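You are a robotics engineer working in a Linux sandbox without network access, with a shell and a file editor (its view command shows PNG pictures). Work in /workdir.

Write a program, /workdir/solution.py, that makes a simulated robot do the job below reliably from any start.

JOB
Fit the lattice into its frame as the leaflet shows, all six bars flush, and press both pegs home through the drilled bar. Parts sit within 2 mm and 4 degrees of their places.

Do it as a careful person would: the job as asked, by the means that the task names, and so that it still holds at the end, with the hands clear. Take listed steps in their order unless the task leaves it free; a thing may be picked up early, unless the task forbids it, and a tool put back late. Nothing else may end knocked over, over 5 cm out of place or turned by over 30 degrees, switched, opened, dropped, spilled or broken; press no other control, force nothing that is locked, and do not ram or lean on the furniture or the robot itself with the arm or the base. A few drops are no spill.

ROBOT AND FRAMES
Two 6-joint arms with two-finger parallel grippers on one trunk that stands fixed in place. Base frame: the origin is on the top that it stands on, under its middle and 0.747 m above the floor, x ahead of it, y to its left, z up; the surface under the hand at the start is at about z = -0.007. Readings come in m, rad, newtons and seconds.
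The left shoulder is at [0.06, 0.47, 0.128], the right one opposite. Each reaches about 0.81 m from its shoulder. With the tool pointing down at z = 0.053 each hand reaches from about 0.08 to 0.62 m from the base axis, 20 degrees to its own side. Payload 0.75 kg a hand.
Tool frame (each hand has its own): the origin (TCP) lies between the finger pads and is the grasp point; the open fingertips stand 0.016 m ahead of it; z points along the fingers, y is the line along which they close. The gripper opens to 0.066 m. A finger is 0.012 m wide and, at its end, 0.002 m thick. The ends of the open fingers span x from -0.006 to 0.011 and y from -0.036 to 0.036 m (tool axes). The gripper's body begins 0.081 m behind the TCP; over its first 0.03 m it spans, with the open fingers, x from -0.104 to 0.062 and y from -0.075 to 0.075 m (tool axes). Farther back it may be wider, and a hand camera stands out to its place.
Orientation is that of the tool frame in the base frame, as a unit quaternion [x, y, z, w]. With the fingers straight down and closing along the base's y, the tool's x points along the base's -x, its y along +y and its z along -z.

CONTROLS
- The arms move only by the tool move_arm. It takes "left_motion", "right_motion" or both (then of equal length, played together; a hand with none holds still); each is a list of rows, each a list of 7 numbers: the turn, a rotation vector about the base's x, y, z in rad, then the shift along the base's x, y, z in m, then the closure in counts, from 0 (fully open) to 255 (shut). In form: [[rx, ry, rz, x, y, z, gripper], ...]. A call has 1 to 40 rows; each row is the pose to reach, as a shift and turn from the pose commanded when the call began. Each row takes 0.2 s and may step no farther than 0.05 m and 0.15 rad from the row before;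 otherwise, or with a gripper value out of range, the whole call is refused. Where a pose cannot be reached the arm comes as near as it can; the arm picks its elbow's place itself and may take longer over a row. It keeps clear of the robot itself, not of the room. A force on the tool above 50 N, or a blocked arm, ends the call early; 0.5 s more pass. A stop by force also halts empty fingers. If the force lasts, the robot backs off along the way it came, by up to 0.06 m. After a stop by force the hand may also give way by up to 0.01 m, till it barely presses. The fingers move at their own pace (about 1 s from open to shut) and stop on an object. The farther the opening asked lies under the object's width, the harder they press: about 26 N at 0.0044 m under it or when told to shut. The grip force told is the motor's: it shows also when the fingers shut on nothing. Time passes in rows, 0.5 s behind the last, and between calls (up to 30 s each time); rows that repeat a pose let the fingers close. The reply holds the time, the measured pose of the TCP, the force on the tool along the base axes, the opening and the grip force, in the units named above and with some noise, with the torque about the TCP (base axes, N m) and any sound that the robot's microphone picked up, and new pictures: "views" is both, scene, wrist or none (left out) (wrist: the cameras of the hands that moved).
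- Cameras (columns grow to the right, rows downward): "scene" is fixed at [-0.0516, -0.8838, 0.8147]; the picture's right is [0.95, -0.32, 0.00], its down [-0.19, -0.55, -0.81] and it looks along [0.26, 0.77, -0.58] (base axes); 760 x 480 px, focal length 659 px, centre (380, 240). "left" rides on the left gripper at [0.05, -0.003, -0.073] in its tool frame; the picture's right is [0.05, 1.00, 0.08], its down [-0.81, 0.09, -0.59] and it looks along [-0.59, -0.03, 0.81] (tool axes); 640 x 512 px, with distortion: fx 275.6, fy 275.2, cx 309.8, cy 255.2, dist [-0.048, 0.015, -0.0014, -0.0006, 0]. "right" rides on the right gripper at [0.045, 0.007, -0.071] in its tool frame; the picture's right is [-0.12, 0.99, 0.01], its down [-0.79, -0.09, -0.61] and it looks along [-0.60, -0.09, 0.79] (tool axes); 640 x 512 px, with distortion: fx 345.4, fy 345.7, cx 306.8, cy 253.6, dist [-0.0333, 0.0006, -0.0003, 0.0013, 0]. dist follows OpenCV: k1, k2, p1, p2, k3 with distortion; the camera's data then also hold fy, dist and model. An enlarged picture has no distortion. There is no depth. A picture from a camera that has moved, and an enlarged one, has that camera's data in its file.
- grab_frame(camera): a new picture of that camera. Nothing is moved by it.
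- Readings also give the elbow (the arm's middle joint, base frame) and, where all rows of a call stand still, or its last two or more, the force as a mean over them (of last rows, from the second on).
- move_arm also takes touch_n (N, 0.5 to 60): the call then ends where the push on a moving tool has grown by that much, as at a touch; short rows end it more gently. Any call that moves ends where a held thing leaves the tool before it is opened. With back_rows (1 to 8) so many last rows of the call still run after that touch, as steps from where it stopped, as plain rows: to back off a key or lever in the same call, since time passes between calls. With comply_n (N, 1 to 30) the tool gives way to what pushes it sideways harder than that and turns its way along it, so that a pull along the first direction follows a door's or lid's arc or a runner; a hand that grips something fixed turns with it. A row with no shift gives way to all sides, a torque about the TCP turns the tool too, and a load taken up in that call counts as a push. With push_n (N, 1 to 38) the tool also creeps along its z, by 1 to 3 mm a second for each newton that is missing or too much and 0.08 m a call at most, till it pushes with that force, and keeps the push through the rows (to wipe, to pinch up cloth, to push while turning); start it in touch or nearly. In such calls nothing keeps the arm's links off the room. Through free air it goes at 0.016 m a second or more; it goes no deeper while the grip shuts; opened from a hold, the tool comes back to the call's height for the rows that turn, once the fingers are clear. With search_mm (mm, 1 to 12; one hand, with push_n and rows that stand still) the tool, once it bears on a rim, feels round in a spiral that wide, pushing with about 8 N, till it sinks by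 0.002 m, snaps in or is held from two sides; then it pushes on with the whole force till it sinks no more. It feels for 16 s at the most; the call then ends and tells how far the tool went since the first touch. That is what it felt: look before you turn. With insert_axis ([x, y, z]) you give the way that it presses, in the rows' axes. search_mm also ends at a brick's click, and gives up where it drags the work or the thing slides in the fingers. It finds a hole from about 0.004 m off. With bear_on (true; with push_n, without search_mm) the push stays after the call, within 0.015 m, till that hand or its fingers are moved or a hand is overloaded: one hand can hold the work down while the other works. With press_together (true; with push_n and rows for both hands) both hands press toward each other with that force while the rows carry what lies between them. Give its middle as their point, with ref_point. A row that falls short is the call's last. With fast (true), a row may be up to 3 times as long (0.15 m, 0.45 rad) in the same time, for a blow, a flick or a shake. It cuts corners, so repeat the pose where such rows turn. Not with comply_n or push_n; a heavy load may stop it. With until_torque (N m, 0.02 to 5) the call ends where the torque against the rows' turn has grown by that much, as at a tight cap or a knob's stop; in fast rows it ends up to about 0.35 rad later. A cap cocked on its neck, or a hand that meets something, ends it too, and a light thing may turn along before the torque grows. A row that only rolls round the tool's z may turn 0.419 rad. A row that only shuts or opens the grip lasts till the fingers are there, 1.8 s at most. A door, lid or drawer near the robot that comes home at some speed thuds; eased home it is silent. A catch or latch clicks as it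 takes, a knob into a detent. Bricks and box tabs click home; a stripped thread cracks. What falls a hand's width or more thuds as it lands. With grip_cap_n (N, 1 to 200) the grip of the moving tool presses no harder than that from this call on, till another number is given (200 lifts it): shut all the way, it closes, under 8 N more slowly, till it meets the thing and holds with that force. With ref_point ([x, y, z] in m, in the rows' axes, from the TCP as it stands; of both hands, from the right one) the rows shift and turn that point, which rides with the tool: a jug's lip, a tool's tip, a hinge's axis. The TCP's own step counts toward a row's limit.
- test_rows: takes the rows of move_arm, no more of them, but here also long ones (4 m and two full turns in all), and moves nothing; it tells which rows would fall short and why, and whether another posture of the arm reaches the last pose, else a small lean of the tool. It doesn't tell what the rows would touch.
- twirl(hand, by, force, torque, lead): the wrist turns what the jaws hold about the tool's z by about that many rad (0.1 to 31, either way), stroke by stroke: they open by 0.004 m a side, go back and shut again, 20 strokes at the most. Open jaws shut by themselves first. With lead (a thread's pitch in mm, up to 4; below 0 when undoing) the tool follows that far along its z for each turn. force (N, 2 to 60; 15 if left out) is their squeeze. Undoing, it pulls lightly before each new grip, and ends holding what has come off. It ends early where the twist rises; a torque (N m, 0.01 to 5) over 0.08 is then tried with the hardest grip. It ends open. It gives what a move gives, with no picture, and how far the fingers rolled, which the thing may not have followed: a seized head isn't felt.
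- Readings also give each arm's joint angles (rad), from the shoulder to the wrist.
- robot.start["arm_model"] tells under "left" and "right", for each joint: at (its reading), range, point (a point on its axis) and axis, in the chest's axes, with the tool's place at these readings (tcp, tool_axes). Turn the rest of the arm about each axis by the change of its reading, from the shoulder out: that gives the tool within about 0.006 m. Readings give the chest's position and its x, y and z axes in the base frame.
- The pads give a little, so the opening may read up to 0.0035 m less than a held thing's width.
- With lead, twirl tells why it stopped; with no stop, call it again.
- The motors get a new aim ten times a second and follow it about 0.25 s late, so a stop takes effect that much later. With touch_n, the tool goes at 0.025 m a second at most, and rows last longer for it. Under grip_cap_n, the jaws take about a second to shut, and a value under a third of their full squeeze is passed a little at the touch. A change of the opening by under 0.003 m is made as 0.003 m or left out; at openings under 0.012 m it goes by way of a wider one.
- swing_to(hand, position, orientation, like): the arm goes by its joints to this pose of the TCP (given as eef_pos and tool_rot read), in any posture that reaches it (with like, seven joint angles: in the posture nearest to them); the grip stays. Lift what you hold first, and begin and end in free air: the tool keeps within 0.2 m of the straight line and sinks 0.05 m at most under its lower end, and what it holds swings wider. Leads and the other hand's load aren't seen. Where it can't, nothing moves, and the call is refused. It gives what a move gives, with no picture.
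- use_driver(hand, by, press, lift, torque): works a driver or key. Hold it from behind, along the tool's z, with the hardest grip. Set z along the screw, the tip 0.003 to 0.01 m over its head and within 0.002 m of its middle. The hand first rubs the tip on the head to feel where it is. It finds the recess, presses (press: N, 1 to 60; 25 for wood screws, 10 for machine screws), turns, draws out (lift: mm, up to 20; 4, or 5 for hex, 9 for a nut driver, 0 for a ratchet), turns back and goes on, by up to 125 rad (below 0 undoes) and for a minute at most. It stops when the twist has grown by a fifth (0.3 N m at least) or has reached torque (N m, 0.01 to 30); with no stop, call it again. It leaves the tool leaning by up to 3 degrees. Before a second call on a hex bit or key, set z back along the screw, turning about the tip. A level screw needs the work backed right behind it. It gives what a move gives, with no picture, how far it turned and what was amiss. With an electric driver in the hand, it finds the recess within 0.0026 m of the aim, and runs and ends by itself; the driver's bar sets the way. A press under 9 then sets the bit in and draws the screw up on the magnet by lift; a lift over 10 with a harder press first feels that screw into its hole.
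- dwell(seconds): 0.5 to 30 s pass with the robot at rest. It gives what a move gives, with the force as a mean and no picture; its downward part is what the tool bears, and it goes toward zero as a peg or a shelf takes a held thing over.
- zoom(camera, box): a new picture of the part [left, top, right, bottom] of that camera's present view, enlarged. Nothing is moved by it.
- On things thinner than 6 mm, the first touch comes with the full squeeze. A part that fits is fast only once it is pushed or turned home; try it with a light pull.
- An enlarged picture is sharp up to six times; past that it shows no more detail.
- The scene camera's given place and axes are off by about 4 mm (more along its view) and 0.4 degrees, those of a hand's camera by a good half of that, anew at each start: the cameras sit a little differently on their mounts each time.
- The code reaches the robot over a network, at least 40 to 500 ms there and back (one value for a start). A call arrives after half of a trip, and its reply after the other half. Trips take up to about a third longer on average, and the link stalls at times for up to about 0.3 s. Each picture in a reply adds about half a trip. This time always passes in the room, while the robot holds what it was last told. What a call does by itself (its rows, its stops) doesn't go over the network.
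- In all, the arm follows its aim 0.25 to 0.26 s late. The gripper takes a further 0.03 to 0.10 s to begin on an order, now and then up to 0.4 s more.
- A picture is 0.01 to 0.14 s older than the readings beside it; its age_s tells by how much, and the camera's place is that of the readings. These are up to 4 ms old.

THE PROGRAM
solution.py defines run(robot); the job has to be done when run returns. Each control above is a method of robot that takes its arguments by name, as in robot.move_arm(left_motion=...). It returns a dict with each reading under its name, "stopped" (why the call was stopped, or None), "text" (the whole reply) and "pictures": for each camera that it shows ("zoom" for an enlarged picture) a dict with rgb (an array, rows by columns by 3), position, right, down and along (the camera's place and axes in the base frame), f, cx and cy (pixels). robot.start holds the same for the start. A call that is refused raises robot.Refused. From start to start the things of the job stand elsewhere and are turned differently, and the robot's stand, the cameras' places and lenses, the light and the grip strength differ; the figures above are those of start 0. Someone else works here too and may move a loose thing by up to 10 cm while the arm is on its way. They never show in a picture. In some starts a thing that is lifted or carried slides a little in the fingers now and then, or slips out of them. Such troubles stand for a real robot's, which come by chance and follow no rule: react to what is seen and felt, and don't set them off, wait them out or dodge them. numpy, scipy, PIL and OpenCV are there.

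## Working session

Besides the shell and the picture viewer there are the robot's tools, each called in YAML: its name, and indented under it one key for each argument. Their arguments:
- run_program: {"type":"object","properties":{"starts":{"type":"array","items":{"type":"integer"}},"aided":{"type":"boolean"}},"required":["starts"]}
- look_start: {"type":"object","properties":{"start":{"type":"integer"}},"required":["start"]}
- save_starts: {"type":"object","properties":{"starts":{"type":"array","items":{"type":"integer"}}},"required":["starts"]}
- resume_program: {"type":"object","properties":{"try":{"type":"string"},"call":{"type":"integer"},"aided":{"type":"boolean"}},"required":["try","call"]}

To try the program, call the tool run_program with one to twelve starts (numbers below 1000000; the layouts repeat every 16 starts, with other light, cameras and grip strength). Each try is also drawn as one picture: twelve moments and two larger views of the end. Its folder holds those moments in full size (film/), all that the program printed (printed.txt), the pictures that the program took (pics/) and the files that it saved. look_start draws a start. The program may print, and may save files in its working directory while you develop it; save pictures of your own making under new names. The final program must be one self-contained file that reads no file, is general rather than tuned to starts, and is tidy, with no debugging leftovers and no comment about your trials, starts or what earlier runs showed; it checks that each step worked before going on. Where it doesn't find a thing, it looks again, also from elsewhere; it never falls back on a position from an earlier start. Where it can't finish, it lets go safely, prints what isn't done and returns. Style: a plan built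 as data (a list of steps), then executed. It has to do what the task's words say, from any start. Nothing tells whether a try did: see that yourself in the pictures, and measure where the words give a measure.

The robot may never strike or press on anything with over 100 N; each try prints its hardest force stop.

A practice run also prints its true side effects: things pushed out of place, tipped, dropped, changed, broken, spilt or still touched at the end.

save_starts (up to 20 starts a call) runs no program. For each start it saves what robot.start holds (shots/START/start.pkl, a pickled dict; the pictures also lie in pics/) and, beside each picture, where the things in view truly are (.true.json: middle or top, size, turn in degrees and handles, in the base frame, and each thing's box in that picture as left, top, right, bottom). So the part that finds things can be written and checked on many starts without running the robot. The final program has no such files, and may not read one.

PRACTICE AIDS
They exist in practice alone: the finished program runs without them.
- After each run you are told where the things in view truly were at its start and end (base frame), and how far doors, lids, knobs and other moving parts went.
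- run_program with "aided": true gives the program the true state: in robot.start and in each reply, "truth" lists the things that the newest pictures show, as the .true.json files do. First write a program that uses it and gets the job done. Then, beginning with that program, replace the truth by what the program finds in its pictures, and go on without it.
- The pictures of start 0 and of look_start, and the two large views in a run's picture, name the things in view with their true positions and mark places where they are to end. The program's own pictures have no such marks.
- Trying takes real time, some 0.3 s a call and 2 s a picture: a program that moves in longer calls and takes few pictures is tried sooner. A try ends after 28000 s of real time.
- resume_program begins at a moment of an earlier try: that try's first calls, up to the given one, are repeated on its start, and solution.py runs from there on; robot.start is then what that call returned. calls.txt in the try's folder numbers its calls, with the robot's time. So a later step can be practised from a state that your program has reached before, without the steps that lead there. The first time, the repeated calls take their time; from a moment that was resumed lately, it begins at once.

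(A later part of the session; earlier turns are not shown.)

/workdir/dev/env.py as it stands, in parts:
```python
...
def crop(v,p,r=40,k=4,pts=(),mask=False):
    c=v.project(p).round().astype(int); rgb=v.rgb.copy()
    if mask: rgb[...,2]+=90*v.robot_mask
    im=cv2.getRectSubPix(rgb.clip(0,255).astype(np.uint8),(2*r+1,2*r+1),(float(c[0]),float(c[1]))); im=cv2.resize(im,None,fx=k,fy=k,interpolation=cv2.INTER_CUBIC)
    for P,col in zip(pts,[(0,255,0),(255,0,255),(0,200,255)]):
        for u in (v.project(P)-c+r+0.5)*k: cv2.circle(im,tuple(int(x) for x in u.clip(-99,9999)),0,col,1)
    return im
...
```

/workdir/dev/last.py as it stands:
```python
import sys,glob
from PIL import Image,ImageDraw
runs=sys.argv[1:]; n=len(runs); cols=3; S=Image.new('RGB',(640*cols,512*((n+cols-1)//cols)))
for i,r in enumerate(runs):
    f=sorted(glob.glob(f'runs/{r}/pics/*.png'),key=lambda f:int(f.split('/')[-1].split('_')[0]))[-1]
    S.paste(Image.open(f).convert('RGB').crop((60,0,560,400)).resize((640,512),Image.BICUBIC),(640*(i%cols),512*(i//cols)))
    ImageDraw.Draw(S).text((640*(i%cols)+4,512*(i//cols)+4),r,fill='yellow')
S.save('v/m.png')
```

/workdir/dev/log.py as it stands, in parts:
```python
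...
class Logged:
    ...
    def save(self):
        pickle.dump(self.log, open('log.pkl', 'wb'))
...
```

run_program:
  starts: [212,213,214,215,11717,90346,204431,333340,471802,606063,812349,955512]

```text
start 212: the program ran to its end; ended at 479 s after 185 calls; force stops 0; side effects: none; picture: runs/067_start212/film.png
truly, at the start (base frame, m): lattice frame middle [0.21, 0.007, 0.003], turned 98.0 degrees; pale lattice bar middle [0.281, -0.143, 0.003], turned -172.0 degrees; pale lattice bar middle [0.339, -0.278, 0.003], turned -155.0 degrees; pale lattice bar middle [0.195, 0.191, 0.003], turned 7.0 degrees; brown lattice bar middle [0.342, 0.328, 0.003], turned -170.0 degrees; drilled lattice bar middle [0.234, 0.231, 0.003], turned -170.0 degrees; brown lattice bar middle [0.311, -0.204, 0.003], turned 16.0 degrees; dark peg middle [0.1, 0.305, 0.018], turned -60.0 degrees; dark peg middle [0.139, 0.307, 0.018], turned -72.0 degrees; lattice leaflet middle [0.495, 0.089, 0.122], turned -80.0 degrees; brass spacer middle [0.373, -0.333, 0.003], turned -86.0 degrees; peg block middle [0.12, 0.306, 0.002], turned 2.0 degrees; brass spacer middle [0.26, -0.388, 0.003], turned -108.0 degrees
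truly, at the end (base frame, m): lattice frame middle [0.21, 0.009, 0.003], turned 97.0 degrees; pale lattice bar middle [0.21, 0.009, 0.003], turned -173.0 degrees; pale lattice bar middle [0.217, -0.044, 0.003], turned -173.0 degrees; pale lattice bar middle [0.203, 0.061, 0.003], turned 7.0 degrees; brown lattice bar middle [0.262, 0.015, 0.003], turned 97.0 degrees; drilled lattice bar middle [0.21, 0.009, 0.003], turned 97.0 degrees; brown lattice bar middle [0.158, 0.002, 0.003], turned 97.0 degrees; dark peg middle [0.196, 0.115, 0.011], turned -53.0 degrees; dark peg middle [0.223, -0.097, 0.011], turned -84.0 degrees; brass spacer middle [0.26, -0.388, 0.003], turned -108.0 degrees; short rail blank middle [0.218, -0.564, 0.004], turned -105.0 degrees; brass spacer middle [0.373, -0.333, 0.003], turned -86.0 degrees; guide bar middle [0.508, -0.529, 0.0], turned -84.0 degrees; drill jig leaflet middle [0.637, -0.512, 0.122], turned -80.0 degrees; bush block middle [0.394, -0.781, 0.002], turned 10.0 degrees
All steps are done.

start 213: the program ran to its end; ended at 529 s after 203 calls; force stops 0; side effects: none; picture: runs/067_start213/film.png
truly, at the start (base frame, m): lattice frame middle [0.325, -0.03, 0.009], turned -16.0 degrees; pale lattice bar middle [0.319, -0.359, 0.009], turned 177.0 degrees; pale lattice bar middle [0.33, 0.357, 0.009], turned -164.0 degrees; pale lattice bar middle [0.331, 0.179, 0.009], turned -6.0 degrees; brown lattice bar middle [0.338, -0.237, 0.009], turned -13.0 degrees; drilled lattice bar middle [0.273, -0.286, 0.009], turned 1.0 degrees; brown lattice bar middle [0.359, 0.137, 0.009], turned -5.0 degrees; dark peg middle [0.277, 0.271, 0.025], turned 60.0 degrees; dark peg middle [0.316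, 0.277, 0.025], turned -94.0 degrees; peg block middle [0.297, 0.274, 0.008], turned 10.0 degrees; lattice leaflet middle [0.607, -0.022, 0.121], turned -97.0 degrees; red wedge middle [0.289, 0.597, 0.027], turned -76.0 degrees; brass spacer middle [0.194, -0.404, 0.008], turned -113.0 degrees; brass spacer middle [0.36, -0.438, 0.008], turned -51.0 degrees
truly, at the end (base frame, m): lattice frame middle [0.325, -0.033, 0.009], turned -16.0 degrees; pale lattice bar middle [0.376, -0.047, 0.009], turned -106.0 degrees; pale lattice bar middle [0.273, -0.018, 0.009], turned 74.0 degrees; pale lattice bar middle [0.325, -0.033, 0.009], turned -106.0 degrees; brown lattice bar middle [0.31, -0.084, 0.009], turned -16.0 degrees; drilled lattice bar middle [0.325, -0.033, 0.009], turned -16.0 degrees; brown lattice bar middle [0.339, 0.019, 0.009], turned -16.0 degrees; dark peg middle [0.22, -0.003, 0.017], turned 31.0 degrees; brass spacer middle [0.194, -0.404, 0.008], turned -113.0 degrees; brass spacer middle [0.36, -0.438, 0.008], turned -51.0 degrees; red wedge middle [0.289, 0.597, 0.027], turned -76.0 degrees; peg block middle [0.295, 0.276, 0.008], turned 11.0 degrees; dowel block middle [0.161, 0.625, 0.008], turned 21.0 degrees; short rail blank middle [0.172, -0.65, 0.009], turned -93.0 degrees; guide bar middle [0.376, -0.667, 0.006], turned -96.0 degrees; drill jig leaflet middle [0.554, -0.681, 0.121], turned -95.0 degrees
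Trying to fit the first pale bar: the pale bar is not where it was
All steps are done.

start 214: the program ran to its end; ended at 616 s after 214 calls; force stops 0; side effects: none; picture: runs/067_start214/film.png
truly, at the start (base frame, m): lattice frame middle [0.234, 0.168, 0.003], turned -176.0 degrees; pale lattice bar middle [0.319, 0.313, 0.003], turned 4.0 degrees; pale lattice bar middle [0.257, 0.59, 0.003], turned 20.0 degrees; pale lattice bar middle [0.277, -0.05, 0.003], turned 176.0 degrees; brown lattice bar middle [0.321, -0.124, 0.003], turned 8.0 degrees; drilled lattice bar middle [0.287, -0.183, 0.003], turned -180.0 degrees; brown lattice bar middle [0.349, 0.379, 0.003], turned 4.0 degrees; dark peg middle [0.298, 0.467, 0.018], turned 22.0 degrees; dark peg middle [0.335, 0.47, 0.018], turned 69.0 degrees; guide bar middle [0.48, -0.445, 0.001], turned -88.0 degrees; short rail blank middle [0.264, -0.393, 0.003], turned -90.0 degrees; peg block middle [0.317, 0.469, 0.002], turned 4.0 degrees; bush block middle [0.408, -0.663, 0.003], turned 7.0 degrees; brass spacer middle [0.345, -0.267, 0.004], turned -131.0 degrees; drill jig leaflet middle [0.659, -0.402, 0.128], turned -82.0 degrees; brass spacer middle [0.41, -0.245, 0.004], turned -46.0 degrees
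truly, at the end (base frame, m): lattice frame middle [0.231, 0.167, 0.003], turned -177.0 degrees; pale lattice bar middle [0.231, 0.167, 0.003], turned -87.0 degrees; pale lattice bar middle [0.281, 0.17, 0.003], turned -87.0 degrees; pale lattice bar middle [0.181, 0.164, 0.003], turned 93.0 degrees; brown lattice bar middle [0.234, 0.117, 0.003], turned 3.0 degrees; drilled lattice bar middle [0.231, 0.167, 0.003], turned -177.0 degrees; brown lattice bar middle [0.229, 0.217, 0.003], turned 3.0 degrees; dark peg middle [0.13, 0.161, 0.01], turned 41.0 degrees; short rail blank middle [0.264, -0.393, 0.003], turned -90.0 degrees; peg block middle [0.315, 0.47, 0.002], turned 6.0 degrees; brass spacer middle [0.345, -0.267, 0.004], turned -131.0 degrees; guide bar middle [0.48, -0.445, 0.001], turned -88.0 degrees; brass spacer middle [0.41, -0.245, 0.004], turned -46.0 degrees; bush block middle [0.408, -0.663, 0.003], turned 7.0 degrees; red wedge middle [0.18, 0.744, 0.018], turned -75.0 degrees; drill jig leaflet middle [0.659, -0.402, 0.128], turned -82.0 degrees
All steps are done.

start 215: the program ran to its end; ended at 583 s after 213 calls; force stops 0; side effects: none; picture: runs/067_start215/film.png
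truly, at the start (base frame, m): lattice frame middle [0.317, 0.042, 0.007], turned -82.0 degrees; pale lattice bar middle [0.356, 0.414, 0.007], turned 22.0 degrees; pale lattice bar middle [0.301, 0.257, 0.007], turned 6.0 degrees; pale lattice bar middle [0.295, -0.219, 0.007], turned -176.0 degrees; brown lattice bar middle [0.32, -0.118, 0.007], turned 5.0 degrees; drilled lattice bar middle [0.346, -0.176, 0.007], turned -3.0 degrees; brown lattice bar middle [0.297, 0.219, 0.007], turned -177.0 degrees; dark peg middle [0.145, 0.344, 0.024], turned -48.0 degrees; dark peg middle [0.187, 0.341, 0.024], turned 171.0 degrees; guide bar middle [0.507, -0.47, 0.003], turned -86.0 degrees; brass spacer middle [0.285, -0.376, 0.006], turned -67.0 degrees; brass spacer middle [0.375, -0.306, 0.006], turned -113.0 degrees; short rail blank middle [0.262, -0.575, 0.006], turned -51.0 degrees; drill jig leaflet middle [0.668, -0.511, 0.132], turned -83.0 degrees; peg block middle [0.166, 0.343, 0.006], turned -4.0 degrees; bush block middle [0.412, -0.768, 0.005], turned 7.0 degrees
truly, at the end (base frame, m): lattice frame middle [0.315, 0.038, 0.007], turned -82.0 degrees; pale lattice bar middle [0.307, 0.094, 0.007], turned 8.0 degrees; pale lattice bar middle [0.316, 0.038, 0.007], turned 8.0 degrees; pale lattice bar middle [0.324, -0.018, 0.007], turned -172.0 degrees; brown lattice bar middle [0.259, 0.03, 0.007], turned 98.0 degrees; drilled lattice bar middle [0.315, 0.038, 0.007], turned 98.0 degrees; brown lattice bar middle [0.372, 0.046, 0.007], turned 98.0 degrees; dark peg middle [0.298, 0.152, 0.015], turned -39.0 degrees; dark peg middle [0.332, -0.076, 0.015], turned 157.0 degrees; brass spacer middle [0.285, -0.376, 0.006], turned -67.0 degrees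; peg block middle [0.164, 0.344, 0.006], turned -5.0 degrees; short rail blank middle [0.262, -0.575, 0.006], turned -51.0 degrees; brass spacer middle [0.375, -0.306, 0.006], turned -113.0 degrees; trial dowel middle [0.135, 0.656, 0.025], turned -82.0 degrees; trial dowel middle [0.097, 0.651, 0.025], turned -82.0 degrees; guide bar middle [0.507, -0.47, 0.003], turned -86.0 degrees
Trying to fit the drilled bar: the right arm stopped: stopped in row 4 (right hand): the held thing left the tool; the commanded pose is now the measured one
All steps are done.

start 11717: the program ran to its end; ended at 547 s after 213 calls; force stops 0; side effects: none; picture: runs/067_start11717/film.png
truly, at the start (base frame, m): lattice frame middle [0.325, -0.03, 0.009], turned -16.0 degrees; pale lattice bar middle [0.319, -0.359, 0.009], turned 177.0 degrees; pale lattice bar middle [0.33, 0.357, 0.009], turned -164.0 degrees; pale lattice bar middle [0.331, 0.179, 0.009], turned -6.0 degrees; brown lattice bar middle [0.338, -0.237, 0.009], turned -13.0 degrees; drilled lattice bar middle [0.273, -0.286, 0.009], turned 1.0 degrees; brown lattice bar middle [0.359, 0.137, 0.009], turned -5.0 degrees; dark peg middle [0.316, 0.277, 0.025], turned -94.0 degrees; peg block middle [0.297, 0.274, 0.008], turned 10.0 degrees; lattice leaflet middle [0.607, -0.022, 0.121], turned -97.0 degrees; red wedge middle [0.289, 0.597, 0.027], turned -76.0 degrees; brass spacer middle [0.194, -0.404, 0.008], turned -113.0 degrees; brass spacer middle [0.36, -0.438, 0.008], turned -51.0 degrees
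truly, at the end (base frame, m): lattice frame middle [0.325, -0.033, 0.009], turned -15.0 degrees; pale lattice bar middle [0.377, -0.047, 0.009], turned -106.0 degrees; pale lattice bar middle [0.273, -0.018, 0.009], turned 74.0 degrees; pale lattice bar middle [0.325, -0.033, 0.009], turned -106.0 degrees; brown lattice bar middle [0.311, -0.084, 0.009], turned -15.0 degrees; drilled lattice bar middle [0.325, -0.033, 0.009], turned -15.0 degrees; brown lattice bar middle [0.339, 0.019, 0.009], turned -15.0 degrees; dark peg middle [0.22, -0.004, 0.017], turned 32.0 degrees; brass spacer middle [0.194, -0.404, 0.008], turned -113.0 degrees; brass spacer middle [0.36, -0.438, 0.008], turned -51.0 degrees; red wedge middle [0.289, 0.597, 0.027], turned -76.0 degrees; peg block middle [0.293, 0.275, 0.008], turned 10.0 degrees; dowel block middle [0.161, 0.625, 0.008], turned 21.0 degrees; short rail blank middle [0.172, -0.65, 0.009], turned -93.0 degrees; guide bar middle [0.376, -0.667, 0.006], turned -96.0 degrees; drill jig leaflet middle [0.554, -0.681, 0.121], turned -95.0 degrees
Trying to fit the second pale bar: the left arm stopped: stopped in row 4 (left hand): the held thing left the tool; the commanded pose is now the measured one
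All steps are done.

start 90346: the program ran to its end; ended at 567 s after 203 calls; force stops 0; side effects: none; picture: runs/067_start90346/film.png
truly, at the start (base frame, m): lattice frame middle [0.318, -0.022, 0.007], turned -82.0 degrees; pale lattice bar middle [0.372, 0.428, 0.007], turned 171.0 degrees; pale lattice bar middle [0.36, 0.265, 0.007], turned -170.0 degrees; pale lattice bar middle [0.321, -0.312, 0.007], turned -178.0 degrees; brown lattice bar middle [0.372, 0.197, 0.007], turned 28.0 degrees; drilled lattice bar middle [0.385, -0.202, 0.007], turned 171.0 degrees; brown lattice bar middle [0.294, -0.26, 0.007], turned 3.0 degrees; dark peg middle [0.4, 0.327, 0.024], turned 161.0 degrees; dark peg middle [0.443, 0.328, 0.024], turned 141.0 degrees; peg block middle [0.422, 0.327, 0.006], turned 1.0 degrees; lattice leaflet middle [0.616, 0.002, 0.121], turned -87.0 degrees; brass spacer middle [0.372, -0.367, 0.006], turned -94.0 degrees; brass spacer middle [0.437, -0.367, 0.006], turned -76.0 degrees; red wedge middle [0.232, 0.625, 0.024], turned -140.0 degrees
truly, at the end (base frame, m): lattice frame middle [0.32, -0.023, 0.007], turned -81.0 degrees; pale lattice bar middle [0.311, 0.034, 0.007], turned -171.0 degrees; pale lattice bar middle [0.32, -0.023, 0.007], turned -171.0 degrees; pale lattice bar middle [0.329, -0.081, 0.007], turned -171.0 degrees; brown lattice bar middle [0.377, -0.014, 0.007], turned 99.0 degrees; drilled lattice bar middle [0.32, -0.023, 0.007], turned -81.0 degrees; brown lattice bar middle [0.263, -0.032, 0.007], turned 99.0 degrees; dark peg middle [0.301, 0.093, 0.015], turned 172.0 degrees; short rail blank middle [0.233, -0.561, 0.007], turned -95.0 degrees; brass spacer middle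 [0.372, -0.367, 0.006], turned -94.0 degrees; red wedge middle [0.232, 0.625, 0.024], turned -140.0 degrees; peg block middle [0.422, 0.327, 0.006], turned 0.0 degrees; brass spacer middle [0.437, -0.367, 0.006], turned -76.0 degrees; dowel block middle [0.116, 0.628, 0.006], turned 13.0 degrees; guide bar middle [0.491, -0.562, 0.003], turned -74.0 degrees
Trying to fit the second brown bar: the brown bar is not where it was
All steps are done.

start 204431: the program ran to its end; ended at 600 s after 209 calls; force stops 0; side effects: none; picture: runs/067_start204431/film.png
truly, at the start (base frame, m): lattice frame middle [0.221, 0.021, 0.003], turned 95.0 degrees; pale lattice bar middle [0.275, 0.185, 0.003], turned 1.0 degrees; pale lattice bar middle [0.229, 0.23, 0.003], turned 11.0 degrees; pale lattice bar middle [0.435, 0.408, 0.003], turned 171.0 degrees; brown lattice bar middle [0.337, -0.298, 0.003], turned -6.0 degrees; drilled lattice bar middle [0.311, -0.151, 0.003], turned 172.0 degrees; brown lattice bar middle [0.303, -0.23, 0.003], turned 9.0 degrees; dark peg middle [0.352, 0.307, 0.02], turned -40.0 degrees; dark peg middle [0.384, 0.334, 0.02], turned 57.0 degrees; peg block middle [0.368, 0.321, 0.002], turned 40.0 degrees; lattice leaflet middle [0.557, 0.042, 0.117], turned -85.0 degrees; brass spacer middle [0.304, -0.373, 0.004], turned -48.0 degrees; brass spacer middle [0.251, -0.39, 0.004], turned -113.0 degrees
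truly, at the end (base frame, m): lattice frame middle [0.222, 0.016, 0.003], turned 94.0 degrees; pale lattice bar middle [0.226, -0.04, 0.003], turned 4.0 degrees; pale lattice bar middle [0.222, 0.016, 0.003], turned 4.0 degrees; pale lattice bar middle [0.219, 0.073, 0.003], turned -176.0 degrees; brown lattice bar middle [0.166, 0.012, 0.003], turned 94.0 degrees; drilled lattice bar middle [0.222, 0.017, 0.003], turned -86.0 degrees; brown lattice bar middle [0.279, 0.02, 0.003], turned 94.0 degrees; dark peg middle [0.23, -0.098, 0.011], turned -115.0 degrees; dark peg middle [0.214, 0.131, 0.011], turned 73.0 degrees; brass spacer middle [0.251, -0.39, 0.004], turned -113.0 degrees; brass spacer middle [0.304, -0.373, 0.004], turned -48.0 degrees; short rail blank middle [0.208, -0.634, 0.002], turned -57.0 degrees; red wedge middle [0.209, 0.682, 0.021], turned -131.0 degrees; guide bar middle [0.451, -0.574, 0.0], turned -88.0 degrees; drill jig leaflet middle [0.607, -0.546, 0.117], turned -85.0 degrees; bush block middle [0.343, -0.794, 0.002], turned 5.0 degrees
Trying to fit the second pale bar: the pale bar is not where it was
All steps are done.

start 333340: the program ran to its end; ended at 478 s after 183 calls; force stops 0; side effects: none; picture: runs/067_start333340/film.png
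truly, at the start (base frame, m): lattice frame middle [0.251, 0.0, 0.004], turned 93.0 degrees; pale lattice bar middle [0.507, -0.277, 0.004], turned -164.0 degrees; pale lattice bar middle [0.33, -0.194, 0.004], turned 7.0 degrees; pale lattice bar middle [0.177, 0.267, 0.004], turned 7.0 degrees; brown lattice bar middle [0.278, 0.153, 0.004], turned 178.0 degrees; drilled lattice bar middle [0.261, 0.228, 0.004], turned -164.0 degrees; brown lattice bar middle [0.354, -0.235, 0.004], turned 13.0 degrees; dark peg middle [0.235, 0.354, 0.019], turned -133.0 degrees; dark peg middle [0.273, 0.341, 0.019], turned 44.0 degrees; lattice leaflet middle [0.559, 0.053, 0.135], turned -81.0 degrees; peg block middle [0.254, 0.348, 0.002], turned -19.0 degrees; brass spacer middle [0.388, -0.416, 0.003], turned -89.0 degrees; brass spacer middle [0.295, -0.45, 0.003], turned -79.0 degrees
truly, at the end (base frame, m): lattice frame middle [0.256, 0.001, 0.004], turned 94.0 degrees; pale lattice bar middle [0.259, -0.054, 0.004], turned -176.0 degrees; pale lattice bar middle [0.256, 0.001, 0.004], turned 4.0 degrees; pale lattice bar middle [0.252, 0.056, 0.004], turned 4.0 degrees; brown lattice bar middle [0.311, 0.004, 0.004], turned 94.0 degrees; drilled lattice bar middle [0.256, 0.001, 0.004], turned 94.0 degrees; brown lattice bar middle [0.201, -0.003, 0.004], turned 94.0 degrees; dark peg middle [0.262, -0.11, 0.011], turned 178.0 degrees; dark peg middle [0.248, 0.112, 0.011], turned 12.0 degrees; brass spacer middle [0.295, -0.45, 0.003], turned -79.0 degrees; peg block middle [0.253, 0.349, 0.002], turned -20.0 degrees; brass spacer middle [0.388, -0.416, 0.003], turned -89.0 degrees; red wedge middle [0.216, 0.634, 0.021], turned -54.0 degrees; short rail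 blank middle [0.285, -0.64, 0.004], turned -85.0 degrees; guide bar middle [0.492, -0.572, -0.001], turned -73.0 degrees
All steps are done.

start 471802: the program ran to its end; ended at 507 s after 186 calls; force stops 0; side effects: none; picture: runs/067_start471802/film.png
truly, at the start (base frame, m): lattice frame middle [0.318, -0.022, 0.007], turned -82.0 degrees; pale lattice bar middle [0.372, 0.428, 0.007], turned 171.0 degrees; pale lattice bar middle [0.36, 0.265, 0.007], turned -170.0 degrees; pale lattice bar middle [0.321, -0.312, 0.007], turned -178.0 degrees; brown lattice bar middle [0.372, 0.197, 0.007], turned 28.0 degrees; drilled lattice bar middle [0.385, -0.202, 0.007], turned 171.0 degrees; brown lattice bar middle [0.294, -0.26, 0.007], turned 3.0 degrees; dark peg middle [0.443, 0.328, 0.024], turned 141.0 degrees; lattice leaflet middle [0.616, 0.002, 0.121], turned -87.0 degrees; peg block middle [0.422, 0.327, 0.006], turned 1.0 degrees; brass spacer middle [0.372, -0.367, 0.006], turned -94.0 degrees; brass spacer middle [0.437, -0.367, 0.006], turned -76.0 degrees
truly, at the end (base frame, m): lattice frame middle [0.322, -0.026, 0.007], turned -82.0 degrees; pale lattice bar middle [0.314, 0.031, 0.007], turned -172.0 degrees; pale lattice bar middle [0.322, -0.026, 0.007], turned -172.0 degrees; pale lattice bar middle [0.331, -0.083, 0.007], turned -172.0 degrees; brown lattice bar middle [0.38, -0.018, 0.007], turned 98.0 degrees; drilled lattice bar middle [0.322, -0.026, 0.007], turned -82.0 degrees; brown lattice bar middle [0.265, -0.035, 0.007], turned 98.0 degrees; dark peg middle [0.34, -0.142, 0.015], turned 72.0 degrees; dark peg middle [0.305, 0.09, 0.015], turned 111.0 degrees; short rail blank middle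 [0.233, -0.561, 0.007], turned -95.0 degrees; brass spacer middle [0.372, -0.367, 0.006], turned -94.0 degrees; red wedge middle [0.232, 0.625, 0.024], turned -140.0 degrees; brass spacer middle [0.437, -0.367, 0.006], turned -76.0 degrees; peg block middle [0.421, 0.327, 0.006], turned 1.0 degrees; dowel block middle [0.116, 0.628, 0.006], turned 13.0 degrees; guide bar middle [0.491, -0.562, 0.003], turned -74.0 degrees
All steps are done.

start 606063: the program ran to its end; ended at 509 s after 180 calls; force stops 0; side effects: none; picture: runs/067_start606063/film.png
truly, at the start (base frame, m): lattice frame middle [0.221, 0.021, 0.003], turned 95.0 degrees; pale lattice bar middle [0.275, 0.185, 0.003], turned 1.0 degrees; pale lattice bar middle [0.229, 0.23, 0.003], turned 11.0 degrees; pale lattice bar middle [0.435, 0.408, 0.003], turned 171.0 degrees; brown lattice bar middle [0.337, -0.298, 0.003], turned -6.0 degrees; drilled lattice bar middle [0.311, -0.151, 0.003], turned 172.0 degrees; brown lattice bar middle [0.303, -0.23, 0.003], turned 9.0 degrees; dark peg middle [0.352, 0.307, 0.02], turned -40.0 degrees; dark peg middle [0.384, 0.334, 0.02], turned 57.0 degrees; lattice leaflet middle [0.557, 0.042, 0.117], turned -85.0 degrees; peg block middle [0.368, 0.321, 0.002], turned 40.0 degrees; brass spacer middle [0.304, -0.373, 0.004], turned -48.0 degrees; brass spacer middle [0.251, -0.39, 0.004], turned -113.0 degrees
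truly, at the end (base frame, m): lattice frame middle [0.217, 0.018, 0.003], turned 93.0 degrees; pale lattice bar middle [0.22, -0.038, 0.003], turned 3.0 degrees; pale lattice bar middle [0.217, 0.018, 0.003], turned 3.0 degrees; pale lattice bar middle [0.214, 0.075, 0.003], turned -177.0 degrees; brown lattice bar middle [0.161, 0.016, 0.003], turned 93.0 degrees; drilled lattice bar middle [0.217, 0.019, 0.003], turned -87.0 degrees; brown lattice bar middle [0.274, 0.021, 0.003], turned 93.0 degrees; dark peg middle [0.223, -0.096, 0.011], turned -115.0 degrees; dark peg middle [0.211, 0.133, 0.011], turned 72.0 degrees; brass spacer middle [0.251, -0.39, 0.004], turned -113.0 degrees; brass spacer middle [0.304, -0.373, 0.004], turned -48.0 degrees; peg block middle [0.367, 0.321, 0.002], turned 39.0 degrees; short rail blank middle [0.208, -0.634, 0.002], turned -57.0 degrees; red wedge middle [0.209, 0.682, 0.021], turned -131.0 degrees; guide bar middle [0.451, -0.574, 0.0], turned -88.0 degrees; drill jig leaflet middle [0.607, -0.546, 0.117], turned -85.0 degrees
All steps are done.

start 812349: the program ran to its end; ended at 630 s after 198 calls; force stops 0; side effects: none; picture: runs/067_start812349/film.png
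truly, at the start (base frame, m): lattice frame middle [0.344, -0.08, 0.003], turned -98.0 degrees; pale lattice bar middle [0.353, 0.131, 0.003], turned 178.0 degrees; pale lattice bar middle [0.378, -0.255, 0.003], turned 178.0 degrees; pale lattice bar middle [0.372, 0.167, 0.003], turned -2.0 degrees; brown lattice bar middle [0.342, 0.079, 0.003], turned -5.0 degrees; drilled lattice bar middle [0.28, -0.391, 0.003], turned 167.0 degrees; brown lattice bar middle [0.227, -0.31, 0.003], turned 3.0 degrees; dark peg middle [0.302, 0.256, 0.018], turned 55.0 degrees; dark peg middle [0.336, 0.233, 0.018], turned 121.0 degrees; peg block middle [0.319, 0.245, 0.001], turned -33.0 degrees; lattice leaflet middle [0.633, -0.138, 0.132], turned -96.0 degrees; brass spacer middle [0.279, -0.438, 0.002], turned -56.0 degrees; brass spacer middle [0.363, -0.459, 0.002], turned -145.0 degrees
truly, at the end (base frame, m): lattice frame middle [0.34, -0.08, 0.003], turned -99.0 degrees; pale lattice bar middle [0.34, -0.08, 0.003], turned 171.0 degrees; pale lattice bar middle [0.332, -0.134, 0.003], turned 171.0 degrees; pale lattice bar middle [0.348, -0.026, 0.003], turned -9.0 degrees; brown lattice bar middle [0.286, -0.072, 0.003], turned -99.0 degrees; drilled lattice bar middle [0.34, -0.08, 0.003], turned -99.0 degrees; brown lattice bar middle [0.394, -0.088, 0.003], turned 81.0 degrees; dark peg middle [0.356, 0.03, 0.01], turned 42.0 degrees; brass spacer middle [0.279, -0.438, 0.002], turned -56.0 degrees; brass spacer middle [0.363, -0.459, 0.002], turned -145.0 degrees; dowel block middle [0.272, 0.569, 0.002], turned -17.0 degrees; red wedge middle [0.399, 0.541, 0.021], turned -47.0 degrees; peg block middle [0.318, 0.246, 0.001], turned -33.0 degrees;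 short rail blank middle [0.154, -0.646, 0.002], turned -91.0 degrees; guide bar middle [0.38, -0.647, -0.001], turned -102.0 degrees; drill jig leaflet middle [0.568, -0.713, 0.132], turned -96.0 degrees
Trying to fit the second pale bar: the pale bar is not where it was
All steps are done.

start 955512: the program ran to its end; ended at 658 s after 232 calls; force stops 0; side effects: none; picture: runs/067_start955512/film.png
truly, at the start (base frame, m): lattice frame middle [0.299, -0.107, 0.009], turned -107.0 degrees; pale lattice bar middle [0.331, 0.063, 0.009], turned -3.0 degrees; pale lattice bar middle [0.255, 0.251, 0.009], turned 149.0 degrees; pale lattice bar middle [0.354, -0.444, 0.009], turned 163.0 degrees; brown lattice bar middle [0.302, -0.303, 0.009], turned 167.0 degrees; drilled lattice bar middle [0.407, 0.112, 0.009], turned 175.0 degrees; brown lattice bar middle [0.249, -0.333, 0.009], turned -9.0 degrees; peg block middle [0.474, 0.223, 0.008], turned -12.0 degrees; lattice leaflet middle [0.584, -0.208, 0.128], turned -97.0 degrees; brass spacer middle [0.223, -0.5, 0.009], turned -84.0 degrees; brass spacer middle [0.277, -0.512, 0.009], turned -142.0 degrees
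truly, at the end (base frame, m): lattice frame middle [0.298, -0.098, 0.009], turned -107.0 degrees; pale lattice bar middle [0.298, -0.097, 0.009], turned -17.0 degrees; pale lattice bar middle [0.314, -0.045, 0.009], turned 163.0 degrees; pale lattice bar middle [0.282, -0.15, 0.009], turned 163.0 degrees; brown lattice bar middle [0.245, -0.082, 0.009], turned -107.0 degrees; drilled lattice bar middle [0.298, -0.098, 0.009], turned 73.0 degrees; brown lattice bar middle [0.351, -0.113, 0.009], turned 73.0 degrees; dark peg middle [0.33, 0.009, 0.017], turned 67.0 degrees; red wedge middle [0.309, 0.532, 0.026], turned -43.0 degrees; brass spacer middle [0.277, -0.512, 0.009], turned -142.0 degrees; brass spacer middle [0.223, -0.5, 0.009], turned -84.0 degrees; dowel block middle [0.258, 0.6, 0.008], turned 16.0 degrees; short rail blank middle [0.155, -0.643, 0.009], turned -108.0 degrees; guide bar middle [0.364, -0.725, 0.006], turned -89.0 degrees; peg block middle [0.473, 0.224, 0.008], turned -12.0 degrees; drill jig leaflet middle [0.519, -0.733, 0.128], turned -98.0 degrees
Trying to fit the first brown bar: the right arm stopped: stopped in row 6 (right hand): the held thing left the tool; the commanded pose is now the measured one
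All steps are done.
```

```bash
cd /workdir && for d in runs/066_start* runs/067_start*; do cmp -s solution.py $d/solution.py || echo "differs $d"; done; echo "tries: $(ls -d runs/06[67]_start* | wc -l)"; echo "done: $(grep -l 'All steps are done' runs/06[67]_start*/printed.txt | wc -l)"; echo "slipped: $(grep -l 'left the tool' runs/06[67]_start*/printed.txt | wc -l)"; echo "moved: $(grep -l 'not where it was' runs/06[67]_start*/printed.txt | wc -l)"; echo "other messages:"; cat runs/06[67]_start*/printed.txt | grep -v 'left the tool\|not where it was\|All steps are done'; echo "start numbers run more than once:"; for d in runs/06[67]_start*; do s=${d##*_}; n=$(ls -d runs/*_$s | wc -l); [ $n -gt 1 ] && echo $s; done; python3 dev/last.py 067_start213 067_start214 067_start11717 067_start90346 067_start812349 067_start955512
```

```text
tries: 24
done: 24
slipped: 6
moved: 11
other messages:
start numbers run more than once:
```

View /workdir/v/m.png

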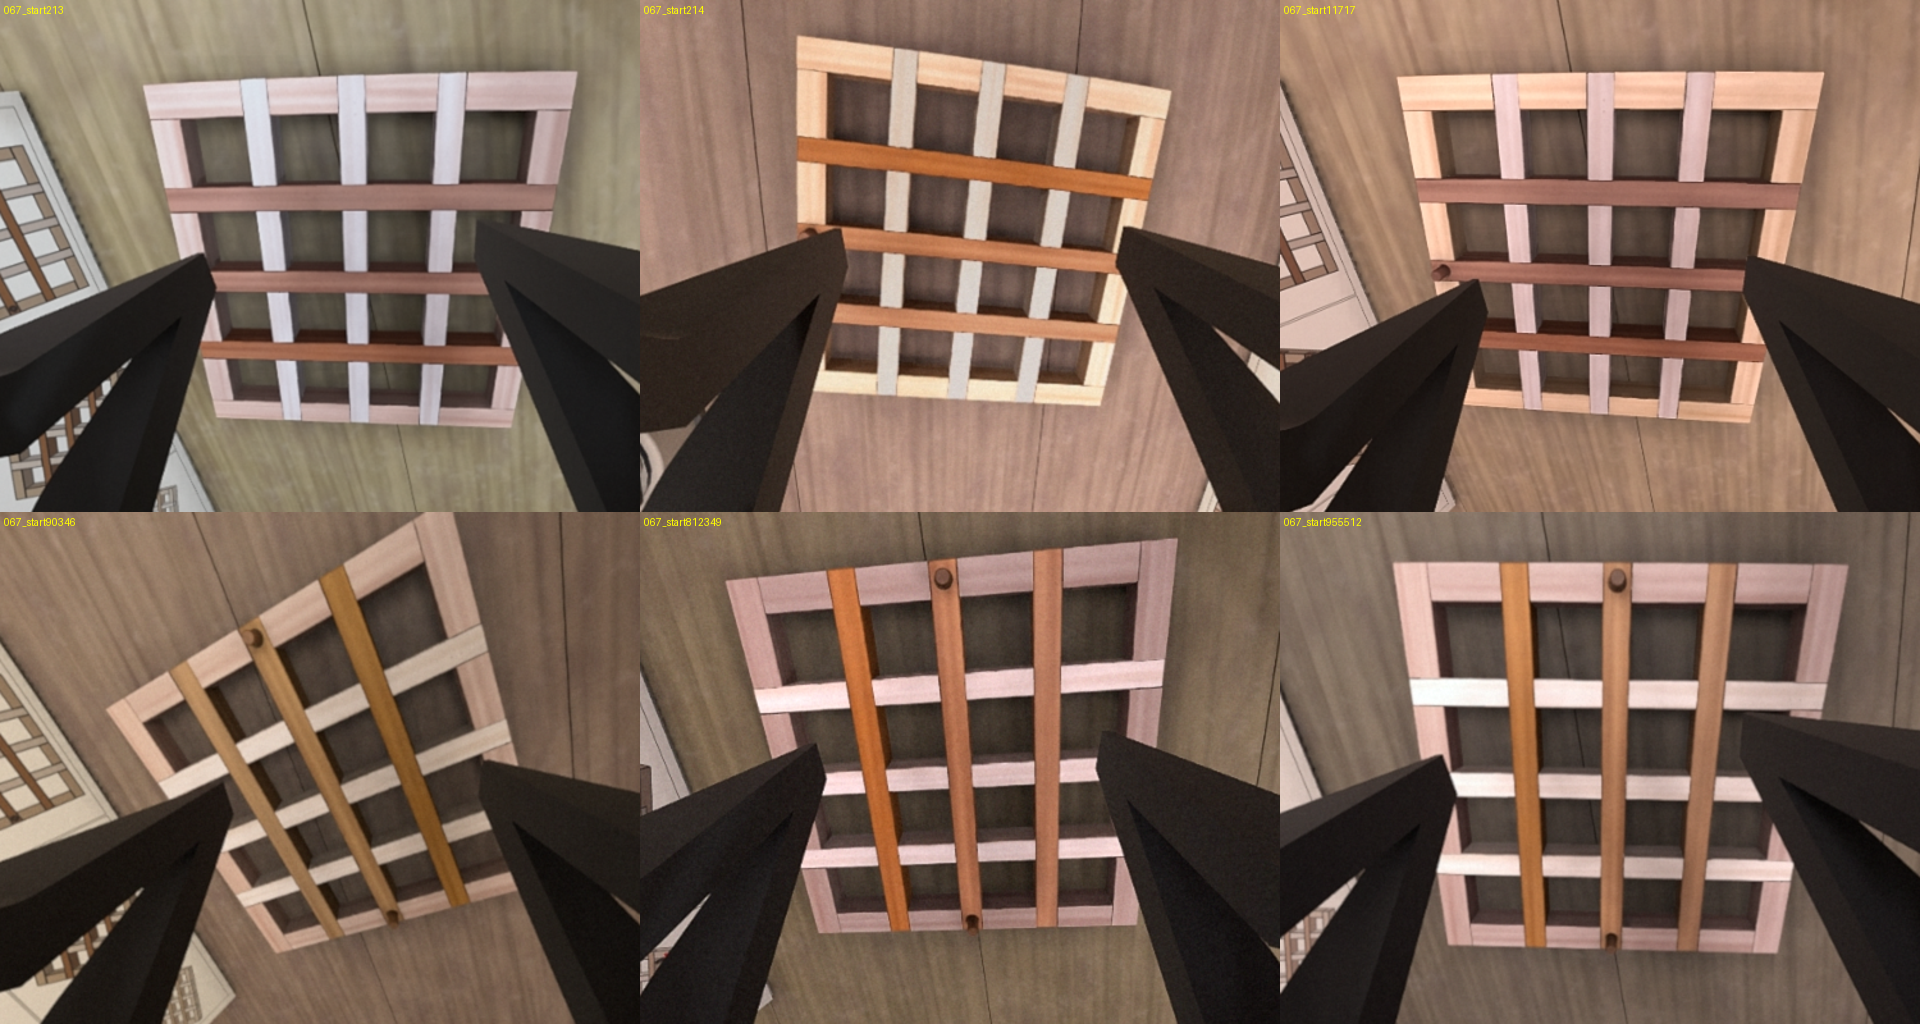

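```bash
cd /workdir && python3 - <<'EOF'
import glob
from PIL import Image,ImageDraw
runs=['067_start213','067_start214','067_start11717']
S=Image.new('RGB',(1920,1000))
for i,r in enumerate(runs):
    f=sorted(glob.glob(f'runs/{r}/film/*.png')); print(r,[x.split('/')[-1] for x in f[-3:]],Image.open(f[-1]).size,Image.open(f'runs/{r}/film.png').size)
    im=Image.open(f[-1]).convert('RGB'); w,h=im.size
    S.paste(im.crop((int(w*.28),int(h*.25),int(w*.72),int(h*.75))).resize((640,488),Image.BICUBIC),(640*i,0))
    p=sorted(glob.glob(f'runs/{r}/pics/*.png'),key=lambda f:int(f.split('/')[-1].split('_')[0]))
    S.paste(Image.open(p[-3]).convert('RGB'),(640*i,488))
    ImageDraw.Draw(S).text((640*i+4,4),r,fill='yellow')
S.save('v/m2.png')
EOF
```

```text
067_start213 ['09_368s.png', '10_433s.png', '11_529s.png'] (640, 400) (1280, 1000)
067_start214 ['09_406s.png', '10_504s.png', '11_616s.png'] (640, 400) (1280, 1000)
067_start11717 ['09_378s.png', '10_445s.png', '11_547s.png'] (640, 400) (1280, 1000)
```

View /workdir/v/m2.png

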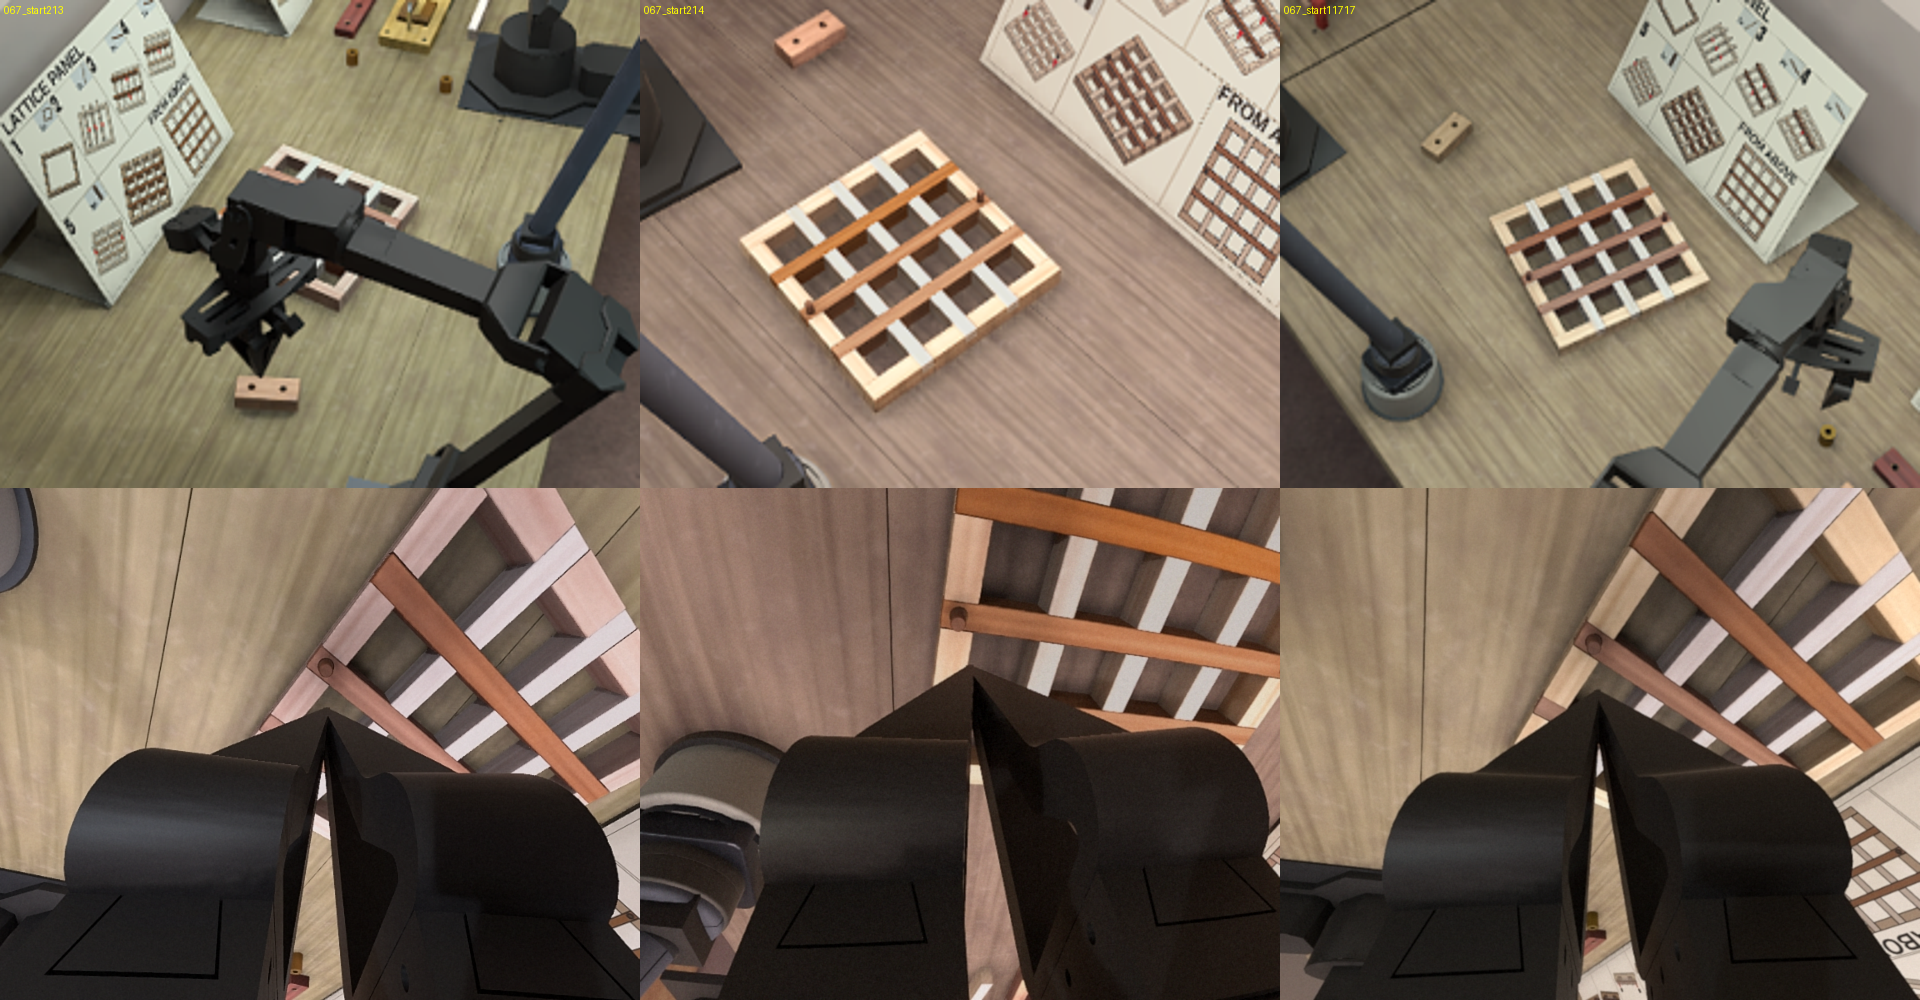

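```bash
cd /workdir && python3 - <<'EOF'
import glob
from PIL import Image,ImageDraw
r='067_start213'
S=Image.new('RGB',(1920,1368))
S.paste(Image.open(f'runs/{r}/film.png').convert('RGB').crop((0,600,1280,1000)).resize((1920,600),Image.BICUBIC),(0,0))
p=sorted(glob.glob(f'runs/{r}/pics/*.png'),key=lambda f:int(f.split('/')[-1].split('_')[0]))
for i,f in enumerate(p[-11:-3]):
    xy=(480*(i%4),600+384*(i//4))
    S.paste(Image.open(f).convert('RGB').resize((480,384),Image.BICUBIC),xy)
    ImageDraw.Draw(S).text((xy[0]+4,xy[1]+4),f.split('/')[-1],fill='yellow')
S.save('v/m3.png')
EOF
```

```text
(no output)
```

View /workdir/v/m3.png

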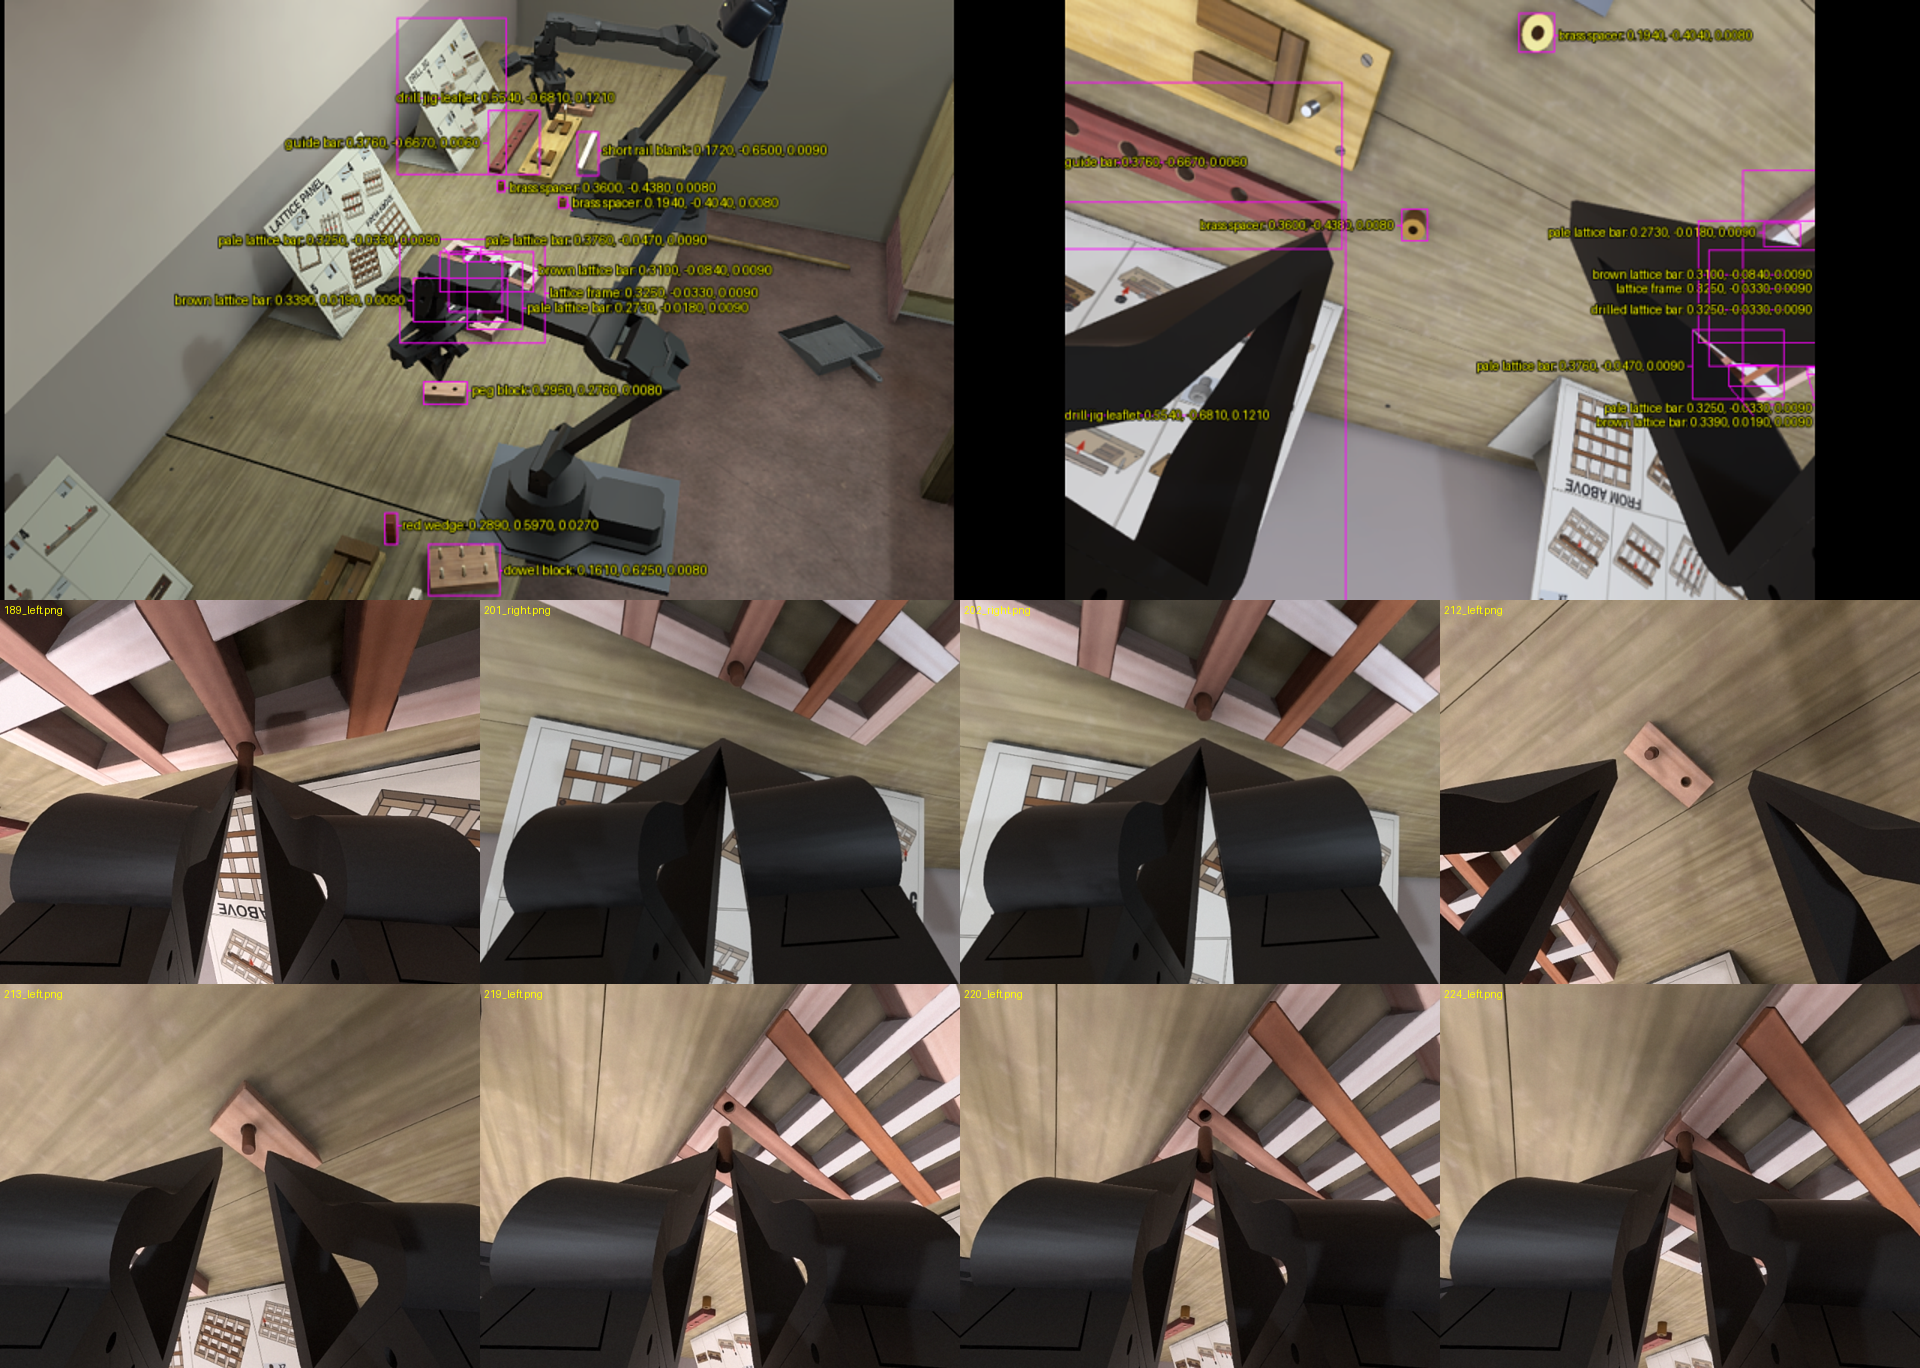

